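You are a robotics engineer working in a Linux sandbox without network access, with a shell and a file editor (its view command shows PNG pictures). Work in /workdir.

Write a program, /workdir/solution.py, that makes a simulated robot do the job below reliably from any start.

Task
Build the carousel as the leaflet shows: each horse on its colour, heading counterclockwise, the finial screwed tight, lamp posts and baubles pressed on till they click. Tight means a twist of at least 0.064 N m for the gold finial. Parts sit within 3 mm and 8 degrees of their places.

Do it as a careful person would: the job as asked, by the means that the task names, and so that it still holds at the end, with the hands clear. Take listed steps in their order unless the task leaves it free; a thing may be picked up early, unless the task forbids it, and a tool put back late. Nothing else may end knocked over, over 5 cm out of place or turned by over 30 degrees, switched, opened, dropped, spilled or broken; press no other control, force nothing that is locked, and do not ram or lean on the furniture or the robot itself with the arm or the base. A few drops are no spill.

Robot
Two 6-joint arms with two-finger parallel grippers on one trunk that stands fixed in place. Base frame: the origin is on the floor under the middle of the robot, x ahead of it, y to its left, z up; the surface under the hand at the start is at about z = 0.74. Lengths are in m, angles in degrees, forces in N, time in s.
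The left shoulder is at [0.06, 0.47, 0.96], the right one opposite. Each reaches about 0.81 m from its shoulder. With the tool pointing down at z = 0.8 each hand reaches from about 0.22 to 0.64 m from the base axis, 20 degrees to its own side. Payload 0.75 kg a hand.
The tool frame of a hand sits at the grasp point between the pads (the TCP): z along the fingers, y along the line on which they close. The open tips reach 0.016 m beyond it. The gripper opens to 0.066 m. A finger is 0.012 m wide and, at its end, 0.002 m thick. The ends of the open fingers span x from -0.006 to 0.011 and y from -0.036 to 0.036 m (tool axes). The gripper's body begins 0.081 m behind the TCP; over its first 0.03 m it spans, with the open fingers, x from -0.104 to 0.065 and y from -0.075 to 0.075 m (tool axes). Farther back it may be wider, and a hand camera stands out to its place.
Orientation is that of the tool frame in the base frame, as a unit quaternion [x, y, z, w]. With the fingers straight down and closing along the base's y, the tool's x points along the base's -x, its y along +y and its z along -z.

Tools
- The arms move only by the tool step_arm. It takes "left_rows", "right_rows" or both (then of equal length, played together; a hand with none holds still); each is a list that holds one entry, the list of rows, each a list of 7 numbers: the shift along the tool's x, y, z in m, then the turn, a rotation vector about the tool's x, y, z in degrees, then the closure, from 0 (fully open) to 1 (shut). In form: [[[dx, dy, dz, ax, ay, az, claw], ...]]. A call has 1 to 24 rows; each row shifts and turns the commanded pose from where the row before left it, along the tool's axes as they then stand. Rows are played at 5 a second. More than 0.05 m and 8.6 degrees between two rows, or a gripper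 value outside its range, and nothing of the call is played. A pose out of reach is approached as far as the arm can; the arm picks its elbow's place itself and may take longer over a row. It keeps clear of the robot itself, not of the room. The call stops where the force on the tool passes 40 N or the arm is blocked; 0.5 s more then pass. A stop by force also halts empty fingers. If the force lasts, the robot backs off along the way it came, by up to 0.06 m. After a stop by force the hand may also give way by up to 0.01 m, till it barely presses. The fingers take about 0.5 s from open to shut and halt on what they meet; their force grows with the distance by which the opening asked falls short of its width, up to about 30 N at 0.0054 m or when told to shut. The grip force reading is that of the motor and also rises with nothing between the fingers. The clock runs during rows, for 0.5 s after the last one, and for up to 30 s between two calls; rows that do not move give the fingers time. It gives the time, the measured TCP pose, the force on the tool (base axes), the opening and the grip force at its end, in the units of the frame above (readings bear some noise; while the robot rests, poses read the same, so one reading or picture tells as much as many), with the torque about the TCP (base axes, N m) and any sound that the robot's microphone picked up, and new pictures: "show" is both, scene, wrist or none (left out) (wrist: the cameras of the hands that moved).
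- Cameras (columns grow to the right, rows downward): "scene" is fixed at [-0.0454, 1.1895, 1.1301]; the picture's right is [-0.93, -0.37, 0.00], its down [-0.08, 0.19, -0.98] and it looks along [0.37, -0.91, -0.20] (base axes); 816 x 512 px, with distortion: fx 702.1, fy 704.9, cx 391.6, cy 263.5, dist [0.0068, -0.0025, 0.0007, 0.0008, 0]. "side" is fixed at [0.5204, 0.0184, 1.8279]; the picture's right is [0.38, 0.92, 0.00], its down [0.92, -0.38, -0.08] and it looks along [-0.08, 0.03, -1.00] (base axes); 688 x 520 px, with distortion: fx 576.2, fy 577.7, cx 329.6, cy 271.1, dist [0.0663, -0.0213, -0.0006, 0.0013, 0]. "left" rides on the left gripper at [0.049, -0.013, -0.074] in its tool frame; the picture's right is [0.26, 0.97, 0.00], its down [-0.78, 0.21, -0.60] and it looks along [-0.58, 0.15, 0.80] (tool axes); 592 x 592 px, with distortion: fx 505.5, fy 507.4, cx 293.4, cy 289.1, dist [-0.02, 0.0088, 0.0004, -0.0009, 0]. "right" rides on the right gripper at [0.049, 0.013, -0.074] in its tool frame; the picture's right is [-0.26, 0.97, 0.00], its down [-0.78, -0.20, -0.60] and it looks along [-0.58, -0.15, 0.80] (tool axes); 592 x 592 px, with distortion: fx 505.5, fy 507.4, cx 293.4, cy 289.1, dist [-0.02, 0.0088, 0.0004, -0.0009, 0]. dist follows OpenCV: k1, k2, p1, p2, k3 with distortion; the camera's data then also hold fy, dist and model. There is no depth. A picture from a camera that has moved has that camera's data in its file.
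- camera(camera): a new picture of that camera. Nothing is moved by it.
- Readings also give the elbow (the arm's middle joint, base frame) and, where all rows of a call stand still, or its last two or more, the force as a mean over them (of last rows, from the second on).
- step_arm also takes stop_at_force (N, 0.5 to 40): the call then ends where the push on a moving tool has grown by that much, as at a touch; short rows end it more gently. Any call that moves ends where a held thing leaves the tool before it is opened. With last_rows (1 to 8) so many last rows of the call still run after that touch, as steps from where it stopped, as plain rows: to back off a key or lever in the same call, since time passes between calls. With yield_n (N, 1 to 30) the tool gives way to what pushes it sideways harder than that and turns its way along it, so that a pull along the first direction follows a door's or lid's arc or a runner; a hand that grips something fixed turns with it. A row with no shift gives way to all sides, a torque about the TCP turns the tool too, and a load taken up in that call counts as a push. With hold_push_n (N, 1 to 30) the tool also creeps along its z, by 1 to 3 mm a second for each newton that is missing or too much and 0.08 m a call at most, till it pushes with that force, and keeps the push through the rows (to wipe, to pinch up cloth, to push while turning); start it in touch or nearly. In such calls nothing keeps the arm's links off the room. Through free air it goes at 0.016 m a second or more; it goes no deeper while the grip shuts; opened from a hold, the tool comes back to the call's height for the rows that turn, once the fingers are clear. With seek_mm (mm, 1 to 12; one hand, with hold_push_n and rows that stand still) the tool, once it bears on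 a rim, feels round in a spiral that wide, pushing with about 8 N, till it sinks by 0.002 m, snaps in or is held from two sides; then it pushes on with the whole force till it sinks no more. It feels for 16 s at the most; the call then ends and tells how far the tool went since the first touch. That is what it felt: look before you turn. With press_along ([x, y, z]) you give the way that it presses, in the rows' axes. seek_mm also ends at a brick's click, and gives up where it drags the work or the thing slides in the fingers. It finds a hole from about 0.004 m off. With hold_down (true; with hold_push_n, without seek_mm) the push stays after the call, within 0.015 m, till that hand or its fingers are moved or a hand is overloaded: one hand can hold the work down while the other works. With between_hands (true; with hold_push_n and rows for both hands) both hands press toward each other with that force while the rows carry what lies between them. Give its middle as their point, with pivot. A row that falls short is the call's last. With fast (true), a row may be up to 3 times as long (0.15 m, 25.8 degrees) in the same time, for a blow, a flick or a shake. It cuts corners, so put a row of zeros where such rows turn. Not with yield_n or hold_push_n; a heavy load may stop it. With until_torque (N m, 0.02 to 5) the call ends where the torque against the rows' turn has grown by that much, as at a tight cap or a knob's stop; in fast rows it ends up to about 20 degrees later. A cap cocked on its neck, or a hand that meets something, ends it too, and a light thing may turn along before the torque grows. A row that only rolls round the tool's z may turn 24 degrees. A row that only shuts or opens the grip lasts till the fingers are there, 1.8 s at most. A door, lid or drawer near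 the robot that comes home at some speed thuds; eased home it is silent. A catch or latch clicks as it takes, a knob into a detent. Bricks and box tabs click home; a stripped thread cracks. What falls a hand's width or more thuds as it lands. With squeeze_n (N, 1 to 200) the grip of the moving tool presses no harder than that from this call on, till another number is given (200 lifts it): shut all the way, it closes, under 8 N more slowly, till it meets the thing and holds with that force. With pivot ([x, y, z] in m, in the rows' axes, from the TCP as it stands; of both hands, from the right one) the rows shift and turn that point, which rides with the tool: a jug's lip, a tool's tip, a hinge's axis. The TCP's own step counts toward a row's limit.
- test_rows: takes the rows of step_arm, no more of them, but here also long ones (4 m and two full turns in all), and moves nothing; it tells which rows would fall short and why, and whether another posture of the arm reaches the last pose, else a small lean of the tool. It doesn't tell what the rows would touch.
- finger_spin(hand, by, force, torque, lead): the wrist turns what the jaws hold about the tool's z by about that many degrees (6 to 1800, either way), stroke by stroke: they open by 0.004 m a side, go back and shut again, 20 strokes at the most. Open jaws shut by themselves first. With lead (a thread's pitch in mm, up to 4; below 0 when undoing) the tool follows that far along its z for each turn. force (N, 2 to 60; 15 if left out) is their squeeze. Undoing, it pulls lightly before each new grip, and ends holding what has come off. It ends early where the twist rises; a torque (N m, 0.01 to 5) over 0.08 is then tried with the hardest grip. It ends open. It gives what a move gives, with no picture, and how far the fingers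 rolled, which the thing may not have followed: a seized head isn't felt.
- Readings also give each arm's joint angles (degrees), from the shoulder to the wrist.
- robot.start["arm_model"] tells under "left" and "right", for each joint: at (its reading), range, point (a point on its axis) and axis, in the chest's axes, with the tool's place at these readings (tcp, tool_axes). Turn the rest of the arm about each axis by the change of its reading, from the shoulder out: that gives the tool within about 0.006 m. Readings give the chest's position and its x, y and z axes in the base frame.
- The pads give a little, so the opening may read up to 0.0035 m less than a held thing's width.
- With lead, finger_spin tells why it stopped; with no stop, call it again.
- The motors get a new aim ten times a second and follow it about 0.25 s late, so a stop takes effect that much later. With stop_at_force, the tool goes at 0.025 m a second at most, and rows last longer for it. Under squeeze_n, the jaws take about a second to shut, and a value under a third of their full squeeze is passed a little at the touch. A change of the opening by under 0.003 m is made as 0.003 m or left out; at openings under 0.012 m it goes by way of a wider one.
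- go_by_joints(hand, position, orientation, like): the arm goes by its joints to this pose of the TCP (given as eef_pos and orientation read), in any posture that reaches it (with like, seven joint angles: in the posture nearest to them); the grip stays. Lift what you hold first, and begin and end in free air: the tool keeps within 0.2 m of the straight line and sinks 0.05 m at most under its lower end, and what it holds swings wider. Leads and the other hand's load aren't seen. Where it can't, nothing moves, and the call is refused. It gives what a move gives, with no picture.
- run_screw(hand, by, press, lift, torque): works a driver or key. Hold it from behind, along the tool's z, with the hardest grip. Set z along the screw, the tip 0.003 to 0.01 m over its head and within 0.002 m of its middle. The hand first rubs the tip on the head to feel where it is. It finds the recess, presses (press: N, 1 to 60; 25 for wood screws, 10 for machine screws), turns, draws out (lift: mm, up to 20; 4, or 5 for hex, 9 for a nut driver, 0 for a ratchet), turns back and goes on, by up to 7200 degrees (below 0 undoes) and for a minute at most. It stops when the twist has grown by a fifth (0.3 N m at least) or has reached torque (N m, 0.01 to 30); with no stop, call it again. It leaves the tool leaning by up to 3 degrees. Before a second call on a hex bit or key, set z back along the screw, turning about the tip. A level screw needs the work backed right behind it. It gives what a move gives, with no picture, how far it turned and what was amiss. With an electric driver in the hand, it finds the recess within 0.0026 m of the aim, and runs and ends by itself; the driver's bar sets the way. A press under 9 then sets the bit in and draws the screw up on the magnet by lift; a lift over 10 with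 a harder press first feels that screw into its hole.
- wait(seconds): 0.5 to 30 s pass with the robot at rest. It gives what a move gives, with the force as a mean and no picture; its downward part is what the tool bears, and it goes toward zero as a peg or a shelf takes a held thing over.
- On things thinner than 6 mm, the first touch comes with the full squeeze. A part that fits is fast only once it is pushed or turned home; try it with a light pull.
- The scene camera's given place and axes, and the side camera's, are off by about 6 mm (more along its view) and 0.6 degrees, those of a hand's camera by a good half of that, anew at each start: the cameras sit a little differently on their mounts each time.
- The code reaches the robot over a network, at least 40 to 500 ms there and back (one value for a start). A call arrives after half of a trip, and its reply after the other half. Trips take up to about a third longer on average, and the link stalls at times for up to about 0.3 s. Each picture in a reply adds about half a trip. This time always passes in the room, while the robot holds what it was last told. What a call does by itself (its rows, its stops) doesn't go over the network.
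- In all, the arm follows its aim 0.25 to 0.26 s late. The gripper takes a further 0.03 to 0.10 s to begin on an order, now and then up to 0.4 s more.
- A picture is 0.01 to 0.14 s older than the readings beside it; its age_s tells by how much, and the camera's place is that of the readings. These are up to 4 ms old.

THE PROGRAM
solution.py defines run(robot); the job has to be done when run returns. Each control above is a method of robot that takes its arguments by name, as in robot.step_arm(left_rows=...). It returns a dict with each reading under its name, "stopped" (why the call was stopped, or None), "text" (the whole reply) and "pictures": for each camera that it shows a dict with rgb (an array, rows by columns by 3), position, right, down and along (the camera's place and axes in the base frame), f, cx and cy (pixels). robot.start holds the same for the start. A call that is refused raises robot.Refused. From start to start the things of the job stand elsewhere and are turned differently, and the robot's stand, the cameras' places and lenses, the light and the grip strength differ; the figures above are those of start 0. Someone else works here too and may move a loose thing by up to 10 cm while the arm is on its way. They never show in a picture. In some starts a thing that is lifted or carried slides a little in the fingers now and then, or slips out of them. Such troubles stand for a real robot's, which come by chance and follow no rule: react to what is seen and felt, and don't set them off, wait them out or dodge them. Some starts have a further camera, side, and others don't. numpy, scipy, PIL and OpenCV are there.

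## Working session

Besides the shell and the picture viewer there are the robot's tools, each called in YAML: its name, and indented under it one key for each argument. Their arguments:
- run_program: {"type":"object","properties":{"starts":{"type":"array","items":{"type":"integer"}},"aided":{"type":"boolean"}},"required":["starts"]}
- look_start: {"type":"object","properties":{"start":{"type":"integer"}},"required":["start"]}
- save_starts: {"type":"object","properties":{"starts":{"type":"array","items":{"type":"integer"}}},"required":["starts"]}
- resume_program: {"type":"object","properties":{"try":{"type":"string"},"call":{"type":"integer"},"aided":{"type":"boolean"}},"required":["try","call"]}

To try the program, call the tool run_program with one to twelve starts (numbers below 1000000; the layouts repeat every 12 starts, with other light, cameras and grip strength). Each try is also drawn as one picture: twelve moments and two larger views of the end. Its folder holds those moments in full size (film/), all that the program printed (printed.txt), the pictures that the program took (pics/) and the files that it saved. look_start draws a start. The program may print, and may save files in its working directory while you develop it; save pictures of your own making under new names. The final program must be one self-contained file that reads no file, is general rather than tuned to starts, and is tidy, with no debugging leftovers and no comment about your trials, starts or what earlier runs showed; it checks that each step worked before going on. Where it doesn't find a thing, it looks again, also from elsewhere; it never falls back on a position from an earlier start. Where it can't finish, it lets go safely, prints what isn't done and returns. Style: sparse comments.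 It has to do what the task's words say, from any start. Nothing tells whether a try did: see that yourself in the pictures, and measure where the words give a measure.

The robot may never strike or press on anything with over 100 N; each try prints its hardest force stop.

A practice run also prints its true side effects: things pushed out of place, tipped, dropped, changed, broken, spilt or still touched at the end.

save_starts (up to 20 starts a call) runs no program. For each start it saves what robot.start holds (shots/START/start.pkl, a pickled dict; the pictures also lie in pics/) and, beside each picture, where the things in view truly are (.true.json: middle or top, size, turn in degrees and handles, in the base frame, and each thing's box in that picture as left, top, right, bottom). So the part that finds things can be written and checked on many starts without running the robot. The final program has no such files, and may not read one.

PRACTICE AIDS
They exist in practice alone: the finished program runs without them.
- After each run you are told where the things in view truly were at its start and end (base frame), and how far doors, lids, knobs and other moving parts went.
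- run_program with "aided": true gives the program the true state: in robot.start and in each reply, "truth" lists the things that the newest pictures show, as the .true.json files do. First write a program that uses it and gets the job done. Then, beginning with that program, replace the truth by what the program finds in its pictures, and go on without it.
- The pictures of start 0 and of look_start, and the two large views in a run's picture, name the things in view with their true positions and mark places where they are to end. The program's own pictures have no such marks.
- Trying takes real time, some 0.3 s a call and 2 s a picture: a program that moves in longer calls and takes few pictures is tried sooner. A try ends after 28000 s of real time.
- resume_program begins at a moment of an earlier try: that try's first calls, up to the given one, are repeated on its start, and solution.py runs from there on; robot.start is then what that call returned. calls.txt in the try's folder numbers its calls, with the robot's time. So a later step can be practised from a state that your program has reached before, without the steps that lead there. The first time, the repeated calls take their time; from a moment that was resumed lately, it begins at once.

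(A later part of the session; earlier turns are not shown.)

```bash
cd /workdir && grep -n -E "pinkH|pink horse|TROUBLE|step " runs/043_start206/ev.txt | cut -c1-200 | head -60; echo; tail -60 runs/043_start208/ev.txt | cut -c1-200 | head -10;  grep -n -E "TROUBLE|step |HEARD" runs/043_start208/ev.txt | cut -c1-200 | head -24
```

```text
3:  76 t117 seek -> missing purpleH pinkH tealH lower upper whiteH bauble bauble bauble bauble finial post post post post
5:  76 t117 map_bench -> 36 views cpu35 canopy(-15,180,t0) purpleH(-170,-41,t0) pinkH(-178,-254,t0) tealH(-207,-148,t0) lower(-155,-284,t91) upper(4,-295,t0) whiteH(-143,-93,t0) bauble(75,286,t82) bau
19: 112 t205 step 0 post ck=205.2 cpu43 wall309 mem299
50: 256 t426  TROUBLE the lamp post does not come into a useful grip @ build persist step set_in fetch
53: 258 t430 step 0 post ck=429.5 cpu58 wall595 mem299
72: 351 t552 step 1 post ck=552.0 cpu64 wall775 mem299
81: 388 t604 step 2 post ck=604.5 cpu66 wall865 mem299
100: 469 t732 step 3 post ck=732.2 cpu72 wall1042 mem299
103: 478 t748   TROUBLE the lamp post slipped out of the hand @ set_in fetch grasp lift play take_stock
106: 487 t761  TROUBLE the lamp post is not where it was @ build persist find sight
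108: 487 t761 step 3 post ck=761.1 cpu75 wall1074 mem299
121: 540 t843 step 4 purpleH ck=842.6 cpu78 wall1188 mem299
129: 577 t905 step 5 whiteH ck=905.0 cpu82 wall1273 mem299
137: 612 t963 step 6 tealH ck=963.0 cpu87 wall1345 mem299
145: 650 t1027 step 7 pinkH ck=1026.7 cpu93 wall1427 mem299
146: 650 t1027  grasp pinkH (-178.6,-254.6,-5.9) r az -86 lean 47 roll 0 camunder op15
151: 685 t1086  view_of -> pinkH
152: 685 t1086  TROUBLE the pink horse is not in its place @ build persist step inspect
154: 689 t1092 find pinkH
155: 696 t1102  TROUBLE the pink horse is not where it was @ build persist find sight
156: 696 t1102  seek -> missing pinkH
157: 731 t1145  seek -> missing pinkH
158: 765 t1189  seek -> missing pinkH
159: 765 t1189 step 7 pinkH ck=1189.2 cpu115 wall1634 mem299
160: 765 t1189  TROUBLE no pink horse is to be found @ build persist step set_in choose
162: 767 t1196 find pinkH
163: 774 t1206  TROUBLE the pink horse is not where it was @ build persist find sight
164: 774 t1206  seek -> missing pinkH
165: 808 t1247  seek -> missing pinkH
166: 842 t1291  seek -> missing pinkH
167: 842 t1291 step 7 pinkH ck=1291.0 cpu131 wall1773 mem299
168: 842 t1291  TROUBLE no pink horse is to be found @ build persist step set_in choose
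170: 844 t1297 find pinkH
171: 851 t1307  TROUBLE the pink horse is not where it was @ build persist find sight
172: 851 t1307  seek -> missing pinkH
173: 885 t1348  seek -> missing pinkH
174: 919 t1393  seek -> missing pinkH
175: 919 t1393 step 7 pinkH ck=1392.6 cpu147 wall1902 mem299
176: 919 t1393  TROUBLE no pink horse is to be found @ build persist step set_in choose
178: 921 t1399 find pinkH
179: 928 t1408  TROUBLE the pink horse is not where it was @ build persist find sight
180: 928 t1408  seek -> missing pinkH
181: 962 t1449  seek -> missing pinkH
182: 996 t1494  seek -> missing pinkH
183: 996 t1494 step 7 pinkH ck=1493.5 cpu163 wall2033 mem299
184: 996 t1494  TROUBLE no pink horse is to be found @ build persist step set_in choose
186: 998 t1501 find pinkH
187:1005 t1510  TROUBLE the pink horse is not where it was @ build persist find sight
188:1005 t1510  seek -> missing pinkH
189:1039 t1551  seek -> missing pinkH
190:1073 t1595  seek -> missing pinkH
191:1073 t1595 step 7 pinkH ck=1595.2 cpu179 wall2165 mem299
192:1073 t1595  TROUBLE no pink horse is to be found @ build persist step set_in choose
194:1075 t1602 find pinkH
195:1082 t1611  TROUBLE the pink horse is not where it was @ build persist find sight
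196:1082 t1611  seek -> missing pinkH
197:1116 t1652  seek -> missing pinkH
198:1150 t1696  seek -> missing pinkH
199:1150 t1696 step 7 pinkH ck=1696.5 cpu195 wall2298 mem299
200:1150 t1696  TROUBLE no pink horse is to be found @ build persist step set_in choose

 324 t610 find 
 324 t610 step 3 post ck=609.5 cpu73 wall955 mem297
 324 t610  open_up post(135.7,-377.2,-41.8)
 324 t610   rake post(135.7,-377.2,-41.8)
 324 t610    TROUBLE the lamp post cannot be pushed @ persist step set_in choose open_up rake
 324 t610 withdraw 
 324 t610 find 
 324 t610 step 3 post ck=609.5 cpu75 wall958 mem297
 324 t610  open_up post(135.7,-377.2,-41.8)
 324 t610   rake post(135.7,-377.2,-41.8)
19: 110 t226 step 0 post ck=226.2 cpu46 wall385 mem297
30: 162 t319  HEARD snap
32: 165 t324 step 1 post ck=323.7 cpu49 wall530 mem297
34: 168 t330   TROUBLE the lamp post is not where it was @ persist step set_in fetch grasp sight
37: 176 t346  TROUBLE the lamp post is not where it was @ build persist find sight
39: 176 t346 step 1 post ck=345.8 cpu52 wall558 mem297
46: 205 t396  HEARD snap
48: 208 t400 step 2 post ck=400.3 cpu54 wall649 mem297
65: 284 t531  HEARD snap
67: 287 t536 step 3 post ck=535.9 cpu62 wall858 mem297
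76: 314 t591    TROUBLE the lamp post cannot be pushed @ persist step set_in choose open_up rake
82: 324 t610 step 3 post ck=609.5 cpu70 wall952 mem297
85: 324 t610    TROUBLE the lamp post cannot be pushed @ persist step set_in choose open_up rake
88: 324 t610 step 3 post ck=609.5 cpu73 wall955 mem297
91: 324 t610    TROUBLE the lamp post cannot be pushed @ persist step set_in choose open_up rake
94: 324 t610 step 3 post ck=609.5 cpu75 wall958 mem297
97: 324 t610    TROUBLE the lamp post cannot be pushed @ persist step set_in choose open_up rake
100: 324 t610 step 3 post ck=609.5 cpu78 wall960 mem297
103: 324 t610    TROUBLE the lamp post cannot be pushed @ persist step set_in choose open_up rake
106: 324 t610 step 3 post ck=609.5 cpu80 wall963 mem297
109: 324 t610    TROUBLE the lamp post cannot be pushed @ persist step set_in choose open_up rake
112: 324 t610 step 3 post ck=609.5 cpu83 wall965 mem297
115: 324 t610    TROUBLE the lamp post cannot be pushed @ persist step set_in choose open_up rake
118: 324 t610 step 3 post ck=609.5 cpu85 wall968 mem297
```

```bash
cd /workdir && sed -n '19,53p;145,158p' runs/043_start206/ev.txt | cut -c1-170; echo; sed -n '5,82p' runs/043_start208/ev.txt | cut -c1-420
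```

```text
 112 t205 step 0 post ck=205.2 cpu43 wall309 mem299
 112 t205  grasp post (33.4,-224.2,-31.7) r az -25 lean 14 roll 0 camover op24
 117 t214   sight -> (33.2,-223.7,-31.6) [true-(-0.2,-0.3,0.6) tilt90 yaw64 vs tilt90 yaw-115]
 123 t224   feel_hold -> op12.6 [true-(0.8,-0.4,-0.7) tilt90 yaw64 vs tilt92 yaw-118]
 123 t224  put_down (-244.5,-34.5,-43.2) tilt90 ()
 133 t239  grasp post (-244.5,-57.5,-43.2) l az -100 lean 50 roll 0 camunder op28
 139 t249   sight -> (-244.5,-54.8,-41.8) [true-(-0.5,-3.2,-1.2) tilt90 yaw-179 vs tilt90 yaw0]
 145 t258   feel_hold -> op12.7 [true-(0.2,-2.8,-0.1) tilt90 yaw171 vs tilt90 yaw-12]
 145 t258  put_down (-244.5,-34.5,-43.2) tilt90 ()
 160 t277  grasp post (-244.5,-57.5,-43.2) l az -100 lean 50 roll 0 camunder op28
 166 t288   sight -> (-243.3,-58.8,-41.6) [true-(-0.7,-3.2,-1.4) tilt90 yaw0 vs tilt90 yaw0]
 172 t297   feel_hold -> op12.2 [true-(-0.4,-3.2,-0.6) tilt89 yaw115 vs tilt89 yaw-11]
 172 t297  put_down (-244.5,-34.5,-43.2) tilt90 ()
 184 t313  grasp post (-244.5,-57.5,-43.2) l az -100 lean 50 roll 0 camunder op28
 190 t324   sight -> (-243.8,-58.8,-42.0) [true-(-0.2,-3.2,-1.0) tilt90 yaw-180 vs tilt90 yaw0]
 196 t333   feel_hold -> op12.0 [true-(-0.5,-3.6,-0.7) tilt88 yaw43 vs tilt89 yaw-9]
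 196 t333  put_down (-244.5,-34.5,-43.2) tilt90 ()
 208 t350  grasp post (-244.5,-57.5,-43.2) l az -100 lean 50 roll 0 camunder op28
 214 t361   sight -> (-240.3,-58.8,-41.8) [true-(0.3,-3.2,-1.2) tilt90 yaw0 vs tilt90 yaw0]
 220 t370   feel_hold -> op12.1 [true-(0.1,-2.9,-0.7) tilt89 yaw146 vs tilt89 yaw-10]
 220 t370  put_down (-228.5,-0.1,-43.2) tilt90 ()
 226 t380  grasp post (-240.0,-20.0,-43.2) l az 85 lean 16 roll -7 camover op24
 231 t388   sight -> (-252.9,-16.7,-42.9) [true-(-0.1,0.7,-0.1) tilt90 yaw150 vs tilt89 yaw-29]
 231 t388  grasp post (-252.9,-16.7,-42.9) l az -120 lean 29 roll 0 camover op24
 235 t394   sight -> (-253.2,-16.1,-42.8) [true-(0.2,0.1,-0.2) tilt90 yaw150 vs tilt90 yaw-30]
 241 t403   feel_hold -> op12.8 [true-(-0.9,-0.5,-1.0) tilt90 yaw151 vs tilt93 yaw-31]
 241 t403  set_aside left
 241 t403   put_down (-244.7,-34.5,-35.6) tilt93 (2,)
 247 t413   find post
 256 t426    sight -> (-246.7,-58.1,-42.8) [true-(-0.3,0.1,-0.2) tilt90 yaw-178 vs tilt90 yaw2]
 256 t426    seek -> missing 
 256 t426  TROUBLE the lamp post does not come into a useful grip @ build persist step set_in fetch
 256 t426 withdraw 
 258 t430 find 
 258 t430 step 0 post ck=429.5 cpu58 wall595 mem299
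 650 t1027 step 7 pinkH ck=1026.7 cpu93 wall1427 mem299
 650 t1027  grasp pinkH (-178.6,-254.6,-5.9) r az -86 lean 47 roll 0 camunder op15
 653 t1036   sight -> (-178.7,-255.5,-6.4) [true-(0.3,1.0,0.3) tilt0 yaw109 vs tilt1 yaw109]
 671 t1065  line_up -> az 74 lean 47 roll 0 camunder [true-(0.4,-0.0,0.2) tilt1 yaw-90 vs tilt1 yaw-90]
 674 t1072  peck -> True (-0.2,0.1,6.3)
 677 t1075  sink -> True (0.6,0.1,-0.7)
 685 t1086  view_of -> pinkH
 685 t1086  TROUBLE the pink horse is not in its place @ build persist step inspect
 685 t1086 withdraw 
 689 t1092 find pinkH
 696 t1102  TROUBLE the pink horse is not where it was @ build persist find sight
 696 t1102  seek -> missing pinkH
 731 t1145  seek -> missing pinkH
 765 t1189  seek -> missing pinkH

  76 t134 map_bench -> 36 views cpu39 canopy(-15,179,t0) purpleH(4,-140,t0) pinkH(-124,-272,t0) tealH(-60,-140,t0) lower(-196,-374,t4) upper(-183,-63,t0) whiteH(5,-225,t0) bauble(111,94,t84) bauble(38,297,t79) bauble(85,281,t82) bauble(156,232,t85) finial(-50,308,t86) post(99,-67,t89) post(114,-222,t90) post(90,-302,t89) post(130,-184,t111)
  76 t134 make_way ck=133.5
  76 t134  move_aside bauble(156.9,232.0,-42.8)
  76 t134   grasp bauble (156.9,232.0,-42.8) l az -8 lean 31 roll 0 camunder op27
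  79 t169    sight -> (158.5,231.9,-43.5) [true-(-1.8,0.2,1.5) tilt86 yaw82 vs tilt85 yaw-95]
  85 t180    feel_hold -> op14.4 [true-(-0.8,0.1,0.2) tilt86 yaw81 vs tilt85 yaw-96]
  85 t180   set_aside left
  85 t180    put_down (-186.7,89.5,-43.1) tilt84 ()
  93 t194  move_aside bauble(111.6,94.7,-30.1)
  93 t194   grasp bauble (111.6,94.7,-30.1) l az -37 lean 37 roll 0 camunder op27
  97 t202    sight -> (112.4,94.4,-30.7) [true-(-0.6,-0.2,0.8) tilt83 yaw-37 vs tilt83 yaw117]
 103 t213    feel_hold -> op14.4 [true-(0.1,0.4,0.4) tilt83 yaw-24 vs tilt83 yaw117]
 103 t213   set_aside left
 103 t213    put_down (-243.7,47.5,-43.1) tilt84 ()
 110 t226 step 0 post ck=226.2 cpu46 wall385 mem297
 110 t226  grasp post (90.4,-302.2,-30.4) r az -93 lean 0 roll 0 camunder op24
 114 t236   sight -> (90.9,-302.4,-30.5) [true-(-0.9,0.4,-0.5) tilt90 yaw-3 vs tilt89 yaw176]
 120 t246   feel_hold -> op11.5 [true-(0.1,0.7,1.0) tilt90 yaw-2 vs tilt89 yaw176]
 120 t246  put_down (-169.5,-8.5,-43.2) tilt90 ()
 127 t259  grasp post (-169.5,14.5,-43.2) l az -90 lean 49 roll 0 camunder op24
 131 t267   sight -> (-170.8,17.1,-41.9) [true-(0.8,-3.1,-1.1) tilt90 yaw-180 vs tilt89 yaw0]
 137 t278   feel_hold -> op12.6 [true-(0.7,-1.2,-0.2) tilt90 yaw-178 vs tilt90 yaw2]
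 147 t294  line_up -> az -75 lean 40 roll -2 camover [true-(0.2,0.4,0.0) tilt1 yaw68 vs tilt0 yaw127]
 154 t309  peck -> True (-0.9,-0.2,0.7)
 157 t312  sink -> True (1.1,-0.4,0.3)
 162 t319  HEARD snap
 162 t319  press -> clicks+1 z-floor 1.8 F[10. -6. 21.] xy(0.9,-1.0)
 165 t324 step 1 post ck=323.7 cpu49 wall530 mem297
 165 t324  grasp post (114.7,-222.1,-31.0) r az 10 lean 14 roll 0 camunder op24
 168 t330   TROUBLE the lamp post is not where it was @ persist step set_in fetch grasp sight
 168 t330 withdraw 
 170 t334 find post
 176 t346  TROUBLE the lamp post is not where it was @ build persist find sight
 176 t346  seek -> missing 
 176 t346 step 1 post ck=345.8 cpu52 wall558 mem297
 176 t346  grasp post (99.7,-67.4,-31.4) r az 54 lean 28 roll -7 camunder op24
 180 t354   sight -> (98.9,-68.3,-30.0) [true-(1.1,0.3,-1.0) tilt90 yaw-22 vs tilt89 yaw155]
 187 t367   feel_hold -> op12.6 [true-(0.6,1.2,-0.9) tilt90 yaw-20 vs tilt89 yaw156]
 196 t382  line_up -> az 0 lean 61 roll 0 camover [true-(0.4,0.4,-0.1) tilt1 yaw161 vs tilt0 yaw-172]
 198 t387  peck -> True (0.4,-0.1,2.1)
 201 t390  sink -> True (1.0,0.2,1.1)
 205 t396  HEARD snap
 205 t396  press -> clicks+1 z-floor 2.1 F[ 2.  3. 15.] xy(0.9,0.6)
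 208 t400 step 2 post ck=400.3 cpu54 wall649 mem297
 208 t400  grasp post (130.8,-184.5,-36.0) r az 50 lean 29 roll 9 camunder op57
 212 t407   sight -> (129.9,-185.3,-36.5) [true-(0.1,0.3,-0.5) tilt111 yaw-85 vs tilt110 yaw167]
 218 t418   feel_hold -> op45.1 [true-(0.2,0.2,-0.5) tilt112 yaw-84 vs tilt110 yaw167]
 218 t418  set_aside right
 218 t418   put_down (-197.2,-140.8,-35.8) tilt100 (2,)
 225 t431   find post
 232 t442    sight -> (-182.9,-158.5,-43.6) [true-(-0.1,0.5,0.6) tilt90 yaw-124 vs tilt92 yaw-125]
 232 t442    seek -> missing 
 232 t442  grasp post (-182.9,-158.5,-43.6) r az 146 lean 17 roll 0 camover op24
 234 t447   sight -> (-182.9,-158.8,-43.1) [true-(-0.1,0.8,0.1) tilt90 yaw-124 vs tilt90 yaw-123]
 240 t458   feel_hold -> op12.6 [true-(0.2,-0.3,-1.2) tilt90 yaw-125 vs tilt93 yaw-127]
 252 t475  line_up -> az 17 lean 78 roll -1 camunder [true-(-0.5,0.1,-0.2) tilt3 yaw-117 vs tilt3 yaw-30]
 265 t501  peck -> False (-1.1,-1.3,5.0)
 273 t515  line_up -> az 18 lean 75 roll -1 camunder [true-(-0.6,-0.3,0.2) tilt1 yaw-116 vs tilt1 yaw-29]
 275 t520  peck -> True (0.3,0.7,2.1)
 278 t523  sink -> True (0.8,0.7,1.2)
 284 t531  HEARD snap
 284 t531  press -> clicks+1 z-floor 1.7 F[ 4.  8. 20.] xy(0.0,0.4)
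 287 t536 step 3 post ck=535.9 cpu62 wall858 mem297
 287 t536  open_up post(113.4,-379.6,-42.0)
 287 t536   rake post(113.4,-379.6,-42.0)
 287 t536    grasp pinkH (-124.3,-272.2,-5.8) r az 135 lean 14 roll 0 camunder op15
 291 t548     sight -> (-123.9,-271.9,-5.1) [true-(0.1,-0.5,-0.9) tilt0 yaw68 vs tilt0 yaw68]
 299 t562    feel_hold -> op2.6 [true-(0.3,0.9,-1.6) tilt0 yaw-85 vs tilt0 yaw-84]
 306 t577    find post
 314 t591     sight -> (135.7,-377.2,-41.8) [true-(0.3,0.2,-1.2) tilt90 yaw-86 vs tilt90 yaw93]
 314 t591     seek -> missing 
 314 t591    TROUBLE the lamp post cannot be pushed @ persist step set_in choose open_up rake
 314 t591 withdraw 
 315 t594  set_aside right
 315 t594   put_down (-198.0,-170.0,-50.0) tilt0 ()
 318 t599    feel_hold -> op2.6 [true-(-0.7,0.2,-1.2) tilt0 yaw30 vs tilt0 yaw30]
 324 t610 find 
 324 t610 step 3 post ck=609.5 cpu70 wall952 mem297
```

```bash
cd /workdir && cat src/70_bench.py src/66_raking.py
```

```text
# ---------------------------------------------------------------- the bench as the robot knows it

WORK_AREA = (np.abs(SEARCH_AREA[..., :2] - (-0.06, 0)) < (0.27, 0.56)).all(2)
ON_DECK = norm(SEARCH_AREA[..., :2], axis=2) < DECK_RADIUS
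SWEEPS = ([(0.13, 0.02), (0.1, 0.17), (0.1, 0.34), (-0.04, 0.42), (-0.19, 0.36), (-0.03, 0.22), (-0.19, 0.15), (-0.17, -0.02)],
          [(0.12, 0.09), (0.12, 0.26), (0.04, 0.46), (-0.13, 0.48), (-0.25, 0.3), (-0.11, 0.28), (-0.1, 0.1), (-0.26, 0.05)])
DECK_IN_PLACE = DECK, np.eye(4)
RESTING_SPREAD = 6, 6, 1.5, 2, 2, 15
BERTH = shift(*combos((-3, 3), (-3, 3)) * MM)


class Part:
    """One of the things to be fitted; its pose is the last one known."""

    def __init__(self, kind):
        self.kind, self.shape, self.pose, self.state, self.moves = kind, kind.shape, None, MISSING, 0

    @property
    def middle(self):
        return apply(self.pose, [self.shape.middle])[0]


class Bench:
    """Both arms, the parts and the fixed things around them."""

    def __init__(self, robot):
        self.robot = robot
        self.arms = [Arm(robot, side) for side in ("left", "right")]
        self.parts = [Part(kind) for kind in SEARCH_ORDER for _ in range(4 if kind in (POST, BAUBLE) else 1)]
        self.clutter = np.zeros_like(WORK_AREA)
        self.scenery = np.float32(np.maximum(0.06, TABLE_Z + 1.9 * (FLOOR_PLAN[..., 0] - 0.15)))

    def those(self, state, *kinds):
        return [part for part in self.parts if part.state == state and (not kinds or part.kind in kinds)]

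    def things(self, *without):
        """The (shape, pose) pairs of the deck and of the parts that lie about or are fitted."""
        return [DECK_IN_PLACE] + [(p.shape, p.pose) for p in self.those(LOOSE) + self.those(FITTED) if p not in without]

    def around(self, point):
        return [part for part in self.those(LOOSE) if norm(part.middle - point) < part.shape.radius + 5 * MM]

    def terrain(self, *without):
        """The height map without these parts. Standing horses tip at a touch and get a wider berth."""
        berths = [(horse.shape, offset @ horse.pose) for horse in self.those(LOOSE, *HORSES) + self.those(FITTED, *HORSES)
                  if horse not in without and horse.pose[2, 2] > 0.9 for offset in BERTH]
        return Terrain(self.scenery, self.things(*without) + berths)

    def other(self, arm):
        return self.arms[arm is self.arms[0]]

    def nearer(self, point):
        return min(self.arms, key=lambda arm: norm(arm.base[:2, 3] - point[:2]))

    def surroundings(self, arm):
        other = self.other(arm)
        return Terrain(self.scenery, self.things(), limbs(other) + burden(other))

    def move(self, arm, q):
        """Takes an arm to a posture, round the parts and the other arm."""
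        travel(arm, q, self.surroundings(arm))

    def move_to_best(self, arm, postures, costs):
        """Takes an arm to the cheapest of these postures that it can get to; gives its index."""
        for _ in range(min(len(postures), 4)):
            index = costs.argmin()
            try:
                self.move(arm, postures[index])
                return index
            except NoWay:
                costs = costs + 9 * bell((postures - postures[index]) * JOINT_WEIGHTS, 15 * DEG)
        raise NoWay(f"the {arm.side} camera cannot be brought there")

    def park(self, arm):
        """Takes an arm out of the way, and first the other one if that shuts it in."""
        if np.abs(arm.q - PARKED).max() > 6 * DEG:
            try:
                self.move(arm, PARKED)
            except NoWay:
                self.move(self.other(arm), PARKED)
                self.move(arm, PARKED)

    def open_wide(self, arm):
        """Opens an empty hand, where there is room for that."""
        if arm.claw and not arm.part:
            if not self.terrain().clears(arm.tool()[None], FULL_OPENING, 3 * MM)[0]:
                self.park(arm)
            arm.rest(2, FULL_OPENING)

    def look_at(self, arm, target, distance, sight=DOWN, margin=0.03):
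        """Takes a picture of a point, from as near to this line of sight as the arm can."""
        self.park(self.other(arm))
        self.open_wide(arm)
        q, sights, cost = viewpoints(arm, target, distance * np.array([0.85, 1, 1.15]), self.terrain(), margin)
        cost += 6 * (cast(target - 5 * MM * DOWN, -sights, self.things(*self.around(target)))[0] < distance)
        self.move_to_best(arm, q, cost + 8 * norm(sights - sight, axis=1) ** 2 + 0.2 * norm(q - arm.q, axis=1))
        view = arm.look()
        view.screens += burden(arm)
        return view

    def look_round(self, arm, shots):
        """Pictures for those of the shots (arguments of look_at) that the arm gets to."""
        views = []
        for shot in shots:
            with suppress(NoWay):
                views.append(self.look_at(arm, *shot))
        if not views:
            raise NoWay(f"the {arm.side} camera cannot be brought there")
        return views

    def find_deck(self, arm):
        for target in ((0, 0, 0), (0, 0.15, 0), (0, -0.15, 0), (-0.12, 0, 0), (-0.12, 0.25, 0), (-0.12, -0.25, 0)):
            view = self.look_at(arm, np.array(target), 0.34, margin=0.07)
            guess = spot_deck(view, 0.3, np.arange(0, 360, 10) * DEG)
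            sighting = guess is not None and sight_deck(view, guess)
            if sighting:
                arm.stand = inv(guess) @ arm.stand
                arm.calibrate(view.q, *sighting)
                return view
        raise Trouble("the carousel's deck is not to be seen")

    def calibrate(self, arm, count=10):
        """Looks at the deck from postures that differ as much as they can; gives the views."""
        views = [self.find_deck(arm)]
        terrain, visited = self.terrain(), [arm.q]
        while len(views) < count:
            if len(visited) > 2 * count:
                raise Trouble("the deck is not seen well enough")
            margin = 0.06 if len(views) < 4 else 0.025
            q, sights, cost = viewpoints(arm, np.zeros(3), (0.17, 0.22, 0.28, 0.34), terrain, margin)
            novelty = norm((q[:, None] - visited) * (3, 2, 1.5, 1, 1, 0.8), axis=2).min(1)
            cost = 0.3 * cost + 0.12 * norm(q - arm.q, axis=1) + 9 * (sights[:, 2] > -0.55) - novelty
            visited.append(q[self.move_to_best(arm, q, cost)])
            view = arm.look()
            guess = spot_deck(view, 0.07, np.arange(-8, 9, 4) * DEG)
            sighting = guess is not None and sight_deck(view, guess)
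            if sighting:
                arm.calibrate(view.q, *sighting)
                views.append(view)
        for view in views:
            arm.locate(view)
        return views

    def sweep(self, arm, spots):
        """Pictures of this arm's half of the bench."""
        return self.look_round(arm, [(np.array([x, -arm.signs[0] * y, TRAY_Z]), 0.3) for x, y in spots])

    def bareness(self, views):
        for view in views:
            view.cover([DECK_IN_PLACE])
        return poll(SEARCH_AREA, views, [WOOD, GREY])

    def platform(self):
        """A height map of what the arms stand on."""
        left, right = (arm.base[:3, 3] for arm in self.arms)
        ahead = (FLOOR_PLAN - left[:2]) @ unit(np.cross(left - right, -DOWN))[:2]
        beside = np.minimum(norm(FLOOR_PLAN - left[:2], axis=2), norm(FLOOR_PLAN - right[:2], axis=2))
        return np.select([beside < 0.125, ahead < 0.13], [left[2], left[2] - 0.11], TABLE_Z)

    def map_scenery(self, views):
        """Whatever wide thing hides the table, and is neither deck nor canopy, counts as a steep mound."""
        known = norm(SEARCH_AREA[..., :2], axis=2) < 0.105
        for canopy in self.those(LOOSE, CANOPY):
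            known |= norm(SEARCH_AREA[..., :2] - canopy.pose[:2, 3], axis=2) < 0.09
        clutter = cv2.morphologyEx(np.uint8((self.bareness(views) < 0.4) & ~known), cv2.MORPH_OPEN, disc_mask(7))
        clutter |= np.maximum.accumulate(clutter * (SEARCH_AREA[..., 0] > TRAY_HIGH[0]))
        self.clutter = cv2.dilate(clutter, disc_mask(1)) > 0
        wide = cv2.resize(np.uint8(self.clutter), FLOOR_PLAN.shape[1::-1], interpolation=cv2.INTER_NEAREST)
        mound = 0.01 * wide + 2.2 * CELL * cv2.distanceTransform(wide, cv2.DIST_L2, 3)
        mound = np.minimum(mound, np.where(FLOOR_PLAN[..., 0] > TRAY_HIGH[0], 0.35, 0.11))
        self.scenery = np.float32(np.max([ground(FLOOR_PLAN), TABLE_Z + mound, self.platform()], 0))
        stamp(self.scenery, TRAY, np.eye(4))

    def seek(self, views, kinds=SEARCH_ORDER):
        """Looks in these views for the missing parts, first off the deck and then on it."""
        bare = self.bareness(views)
        busy = (cv2.dilate(np.uint8(bare < 0.5), disc_mask(2)) > 0) & ~self.clutter
        for on_deck, kind in itertools.product((False, True), kinds):
            missing, things = self.those(MISSING, kind), self.things()
            if missing:
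                area = ON_DECK if on_deck else WORK_AREA & (bare < 0.3 if kind is CANOPY else busy)
                for view in views:
                    view.cover(things[on_deck:])
                for part, pose in zip(missing, search(kind, views, things, len(missing), area, on_deck)):
                    part.pose, part.state = pose, LOOSE

    def single_out(self, part, views):
        """Covers what hides a part in these views or lies beside it."""
        for view in views:
            view.cover(not_behind(self.things(part), view.pose[:3, 3], apply(part.pose, part.shape.points[:80])))

    def sight(self, part, views, least=0.4):
        """Sets a part's pose right by close views."""
        kind, things = part.kind, self.things(part)
        self.single_out(part, views)
        near = climb(part.shape, part.pose[None], views)[0][0]
        fits = [refine(kind, start, views, things, anchored(kind, start, RESTING_SPREAD), (12, 7, 4, 3, 2))
                for start in (part.pose, near, *look_alikes(kind, near))]
        pose, quality = best_fit([(fits[0][0], fits[0][1] + 0.04), *fits])
        if quality < least:
            part.state = MISSING
            raise Trouble(f"the {kind.name} is not where it was")
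        part.pose = right_way_round(kind, facing(kind.period * (kind not in COLUMNS), part.pose, pose), views)
        part.state = LOOSE

    def review(self, views):
        """Counts those loose parts as missing whose places these views show without them."""
        for part in self.those(LOOSE):
            near = [view for view in views if view.holds(view.project(apply(part.pose, part.shape.points[:20]))).all()]
            for view in near:
                view.cover(self.things(part))
            near = [view for view in near if view.shows(view.project(apply(part.pose, part.shape.points[:40]))).mean() > 0.7]
            if near and likeness(part.shape, climb(part.shape, part.pose[None], near[:3])[0][:1], near[:3])[0] < 0.15:
                part.state = MISSING

    def survey(self):
        """Calibrates the arms and finds the parts and the things around them."""
        views = []
        for arm in self.arms:
            views += self.calibrate(arm) + self.sweep(arm, SWEEPS[0])
        self.map_bench(views)
        if self.those(MISSING):
            self.map_bench(views + [view for arm in self.arms for view in self.sweep(arm, SWEEPS[1])])

    def map_bench(self, views):
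        self.seek(views, [CANOPY])
        self.map_scenery(views)
        self.seek(views)

    def find(self):
        """Looks for the missing parts: about where they were, then all over the bench."""
        views = []
        for part in self.those(MISSING):
            if part.state == MISSING and part.pose is not None:
                spot = np.r_[part.middle[:2], ground(part.middle)]
                near = self.look_round(self.nearer(spot), [(spot, 0.25, unit(DOWN + (x, y, 0)))
                                                           for x, y in ((-0.2, 0), (0.3, 0.6), (0.3, -0.6))])
                self.review(near)
                with suppress(Trouble):
                    self.sight(part, near, 0.6)
                self.seek(near)
                views += near
        for spots in SWEEPS:
            if self.those(MISSING):
                views += [view for arm in self.arms for view in self.sweep(arm, spots)]
                self.review(views)
                self.seek(views)

# ---------------------------------------------------------------- pushing parts out of corners

PUSH_LENGTHS = np.array([12, 22, 34]) * MM
PUSH_GRID = combos(range(-84, 85, 4), range(-240, 241, 4)).T * MM
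RAKE_GAP, RAKE_LIFT, RUN_UP, ROLL_ON = np.array([4, 3, 22, 7]) * MM
# At the end of the arms' reach the rake leans back toward the robot.
RAKE_HALVES, RAKE_LEAN = np.array([8, 5]) * MM, 13 * DEG
RAKE_CORNERS = np.c_[combos((-8, 8), (-5, 5), [0]), combos((-2, 2), (-2, 2), [15]), combos((-22, 22), (-6, 6), [30])].T * MM


class Raking:
    """Plans the pushes that bring a part to where a hand gets at it, from every spot near it.

    A bauble goes where it is pushed; the other parts roll square to their axis or slide along it."""

    def __init__(self, part, arms, terrain):
        self.part, self.terrain = part, terrain
        points = apply(part.pose, part.shape.points[:150])
        self.body = points - np.r_[part.middle[:2], points[:, 2].min()]
        spots = part.middle[:2] + PUSH_GRID[np.argsort(norm(PUSH_GRID, axis=1))]
        spots = np.c_[spots, ground(spots)]
        free = self.free(np.float32(spots[:, None]) + np.float32(self.body * (1, 1, 0.75) + (0, 0, 2.5 * MM)), 0)[1]
        self.spots = spots[np.r_[True, free[1:] & (spots[1:, 2] < 0)]]
        self.axle = part.kind is not BAUBLE and abs(part.pose[2, 2]) < 0.8
        self.headings = np.arctan2(*part.pose[1::-1, 2]) * self.axle + np.arange(0, 360, 90 if self.axle else 15) * DEG
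        self.ahead = turn(Z, self.headings)[:, None, :3, 0]
        self.backs = RAKE_GAP - (self.body @ self.ahead[:, 0].T).min(0)
        distance = np.min([norm(self.spots[:, :2] - arm.base[:2, 3], axis=1) for arm in arms], 0)
        self.lean = turn(Y, -RAKE_LEAN * (distance[0] > 0.735))
        ends, tolls = self.outcomes((np.maximum(distance - 0.72, 0) / 0.02) ** 2)
        blocked = np.where(self.roomy(), 0, np.inf)
        self.worth = 10 * distance + 25 * ~self.easy(arms)
        for _ in range(16):
            self.costs = tolls + self.worth[ends].mean(0)
            self.worth = np.minimum(self.worth, (self.costs + blocked).min((1, 2)))

    def free(self, points, margin):
        """For each set of points, whether it is free from above, and whether it is free at least under the wind-up key."""
        above = self.terrain.height(points, margin) < points[..., 2]
        by_key = (points[..., 2] < KEY_SPOT[2]) & (norm(points[..., :2] - KEY_SPOT[:2], axis=-1) < 17 * MM)
        return above.all(-1), (above | by_key & (norm(points[..., :2], axis=-1) > DECK_RADIUS + margin)).all(-1)

    def outcomes(self, remoteness):
        """For each stray, spot, heading and length of a push the spot where it ends, and what the push costs."""
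        spots, tree = self.spots[:, None, None], cKDTree(self.spots[:, :2])
        strays = np.array([-1, 0, 1])[:, None, None, None]
        ways = turn(Z, self.headings[:, None] + strays * (6 if self.axle else 13) * DEG)[..., :2, 0]
        aims = spots[..., :2] + ways * (PUSH_LENGTHS + ROLL_ON * (strays == 0))[..., None]
        rubs, ends = tree.query(aims)
        rubs += tree.query((spots[..., :2] + aims[1]) / 2)[0]
        perched = (ground(spots[:, 0] + self.body[self.body[:, 2] < 1.5 * MM]) != self.spots[:, 2:]).mean(1)
        tolls = np.maximum(rubs - 5.6 * MM, 0) / (2 * MM) + (4 * perched + remoteness)[ends]
        tolls += 12 * (ground(aims) < spots[..., 2]) + 30 * (self.spots[ends, 2] > spots[..., 2])
        return ends, 1 + tolls.mean(0)

    def rakes(self, heading, quarter, aside):
        """Poses of the rake behind a part at the origin, and whether it would meet the part from there."""
        broad = quarter % 2
        poses = turn(Z, self.headings[heading]) @ shift(-self.backs[heading] - RAKE_HALVES[broad], aside * MM, RAKE_LIFT)
        meets = np.abs(aside) * MM < RAKE_HALVES[1 - broad] - 2.5 * MM + 15 * MM * self.axle * (heading % 2)
        return poses @ turn(Z, quarter * 90 * DEG), meets

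    def roomy(self):
        """For each spot, heading and length, whether there is room for the corners of the rake."""
        roomy = np.zeros((len(self.spots), len(self.headings), len(PUSH_LENGTHS)), bool)
        stations = np.r_[-RUN_UP, -RUN_UP / 2, 0, PUSH_LENGTHS + RAKE_GAP][:, None, None]
        for heading, quarter, aside in itertools.product(range(len(self.headings)), (0, 1), (-15, -5, 0, 5, 15)):
            pose, meets = self.rakes(heading, quarter, aside)
            if meets:
                path = np.float32(stations * self.ahead[heading] + apply(pose, RAKE_CORNERS))
                above, free = self.free(np.float32(self.spots[:, None, None]) + path, 4.5 * MM)
                entry = above[:, 2] | above[:, 0] & free[:, 1] & free[:, 2]
                roomy[:, heading] |= entry[:, None] & np.logical_and.accumulate(free[:, 3:], 1)
        return roomy

    def easy(self, arms):
        """For each spot, whether a hand would get at the part there."""
        offsets = self.spots - self.spots[0]
        probes = offsets[(np.abs(wrap(offsets[:, :2], 12 * MM)) < MM).all(1)]
        good = np.zeros(len(probes), bool)
        turns = attitudes(self.headings[0] / DEG + np.arange(0, 360, 22.5), (20, 35, 47), (0, 180))
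        for arm, (tools, opening, costs) in itertools.product(arms, odd_grips(self.part, turns, [10.5])):
            costs = costs + effort(arm, shift(*probes[~good].T)[:, None] @ tools, self.terrain, opening)
            good[~good] = costs.min(1) < 3.5
        return good[cKDTree(probes).query(offsets, 2)[1]].all(1)

    def pushes(self, rake):
        """The best next pushes with the foot of the shape `rake`: its first and last poses, the part's shift, the costs."""
        options = combos(range(len(self.headings)), range(len(PUSH_LENGTHS)), range(4), (0, 1), (-15, -5, -2, 0, 2, 5, 15))
        heading, length, quarter, run_up, aside = options.astype(int)
        poses, meets = self.rakes(heading, quarter, aside)
        poses[..., :3] = self.lean @ poses[..., :3]
        stations = np.linspace(-RUN_UP * run_up, PUSH_LENGTHS[length] + RAKE_GAP, 6, axis=1)
        paths = shift(*(self.spots[0] + stations[..., None] * self.ahead[heading]).T).swapaxes(0, 1) @ poses[:, None]
        costs = 4 * self.costs[0, heading, length] + 0.8 * (1 - quarter % 2) + 0.1 * np.abs(aside) + 0.5 * run_up
        costs[~meets] = np.inf
        outline = np.float32(np.r_[rake.vertices, rake.points[:150]])
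        for margin, penalty in ((1.5 * MM, np.inf), (3 * MM, 8)):
            good = np.flatnonzero(np.isfinite(costs))
            above, free = self.free(apply(np.float32(paths[good]), outline), margin)
            costs[good[~(above[:, 0] & free.all(1))]] += penalty
        best = np.arange(0, len(costs), 14) + costs.reshape(-1, 14).argmin(1)
        best = best[np.argsort(costs[best])[:min(np.isfinite(costs[best]).sum(), 36)]]
        return paths[best][:, [0, -1]], self.ahead[heading[best], 0] * PUSH_LENGTHS[length[best], None], costs[best]
```

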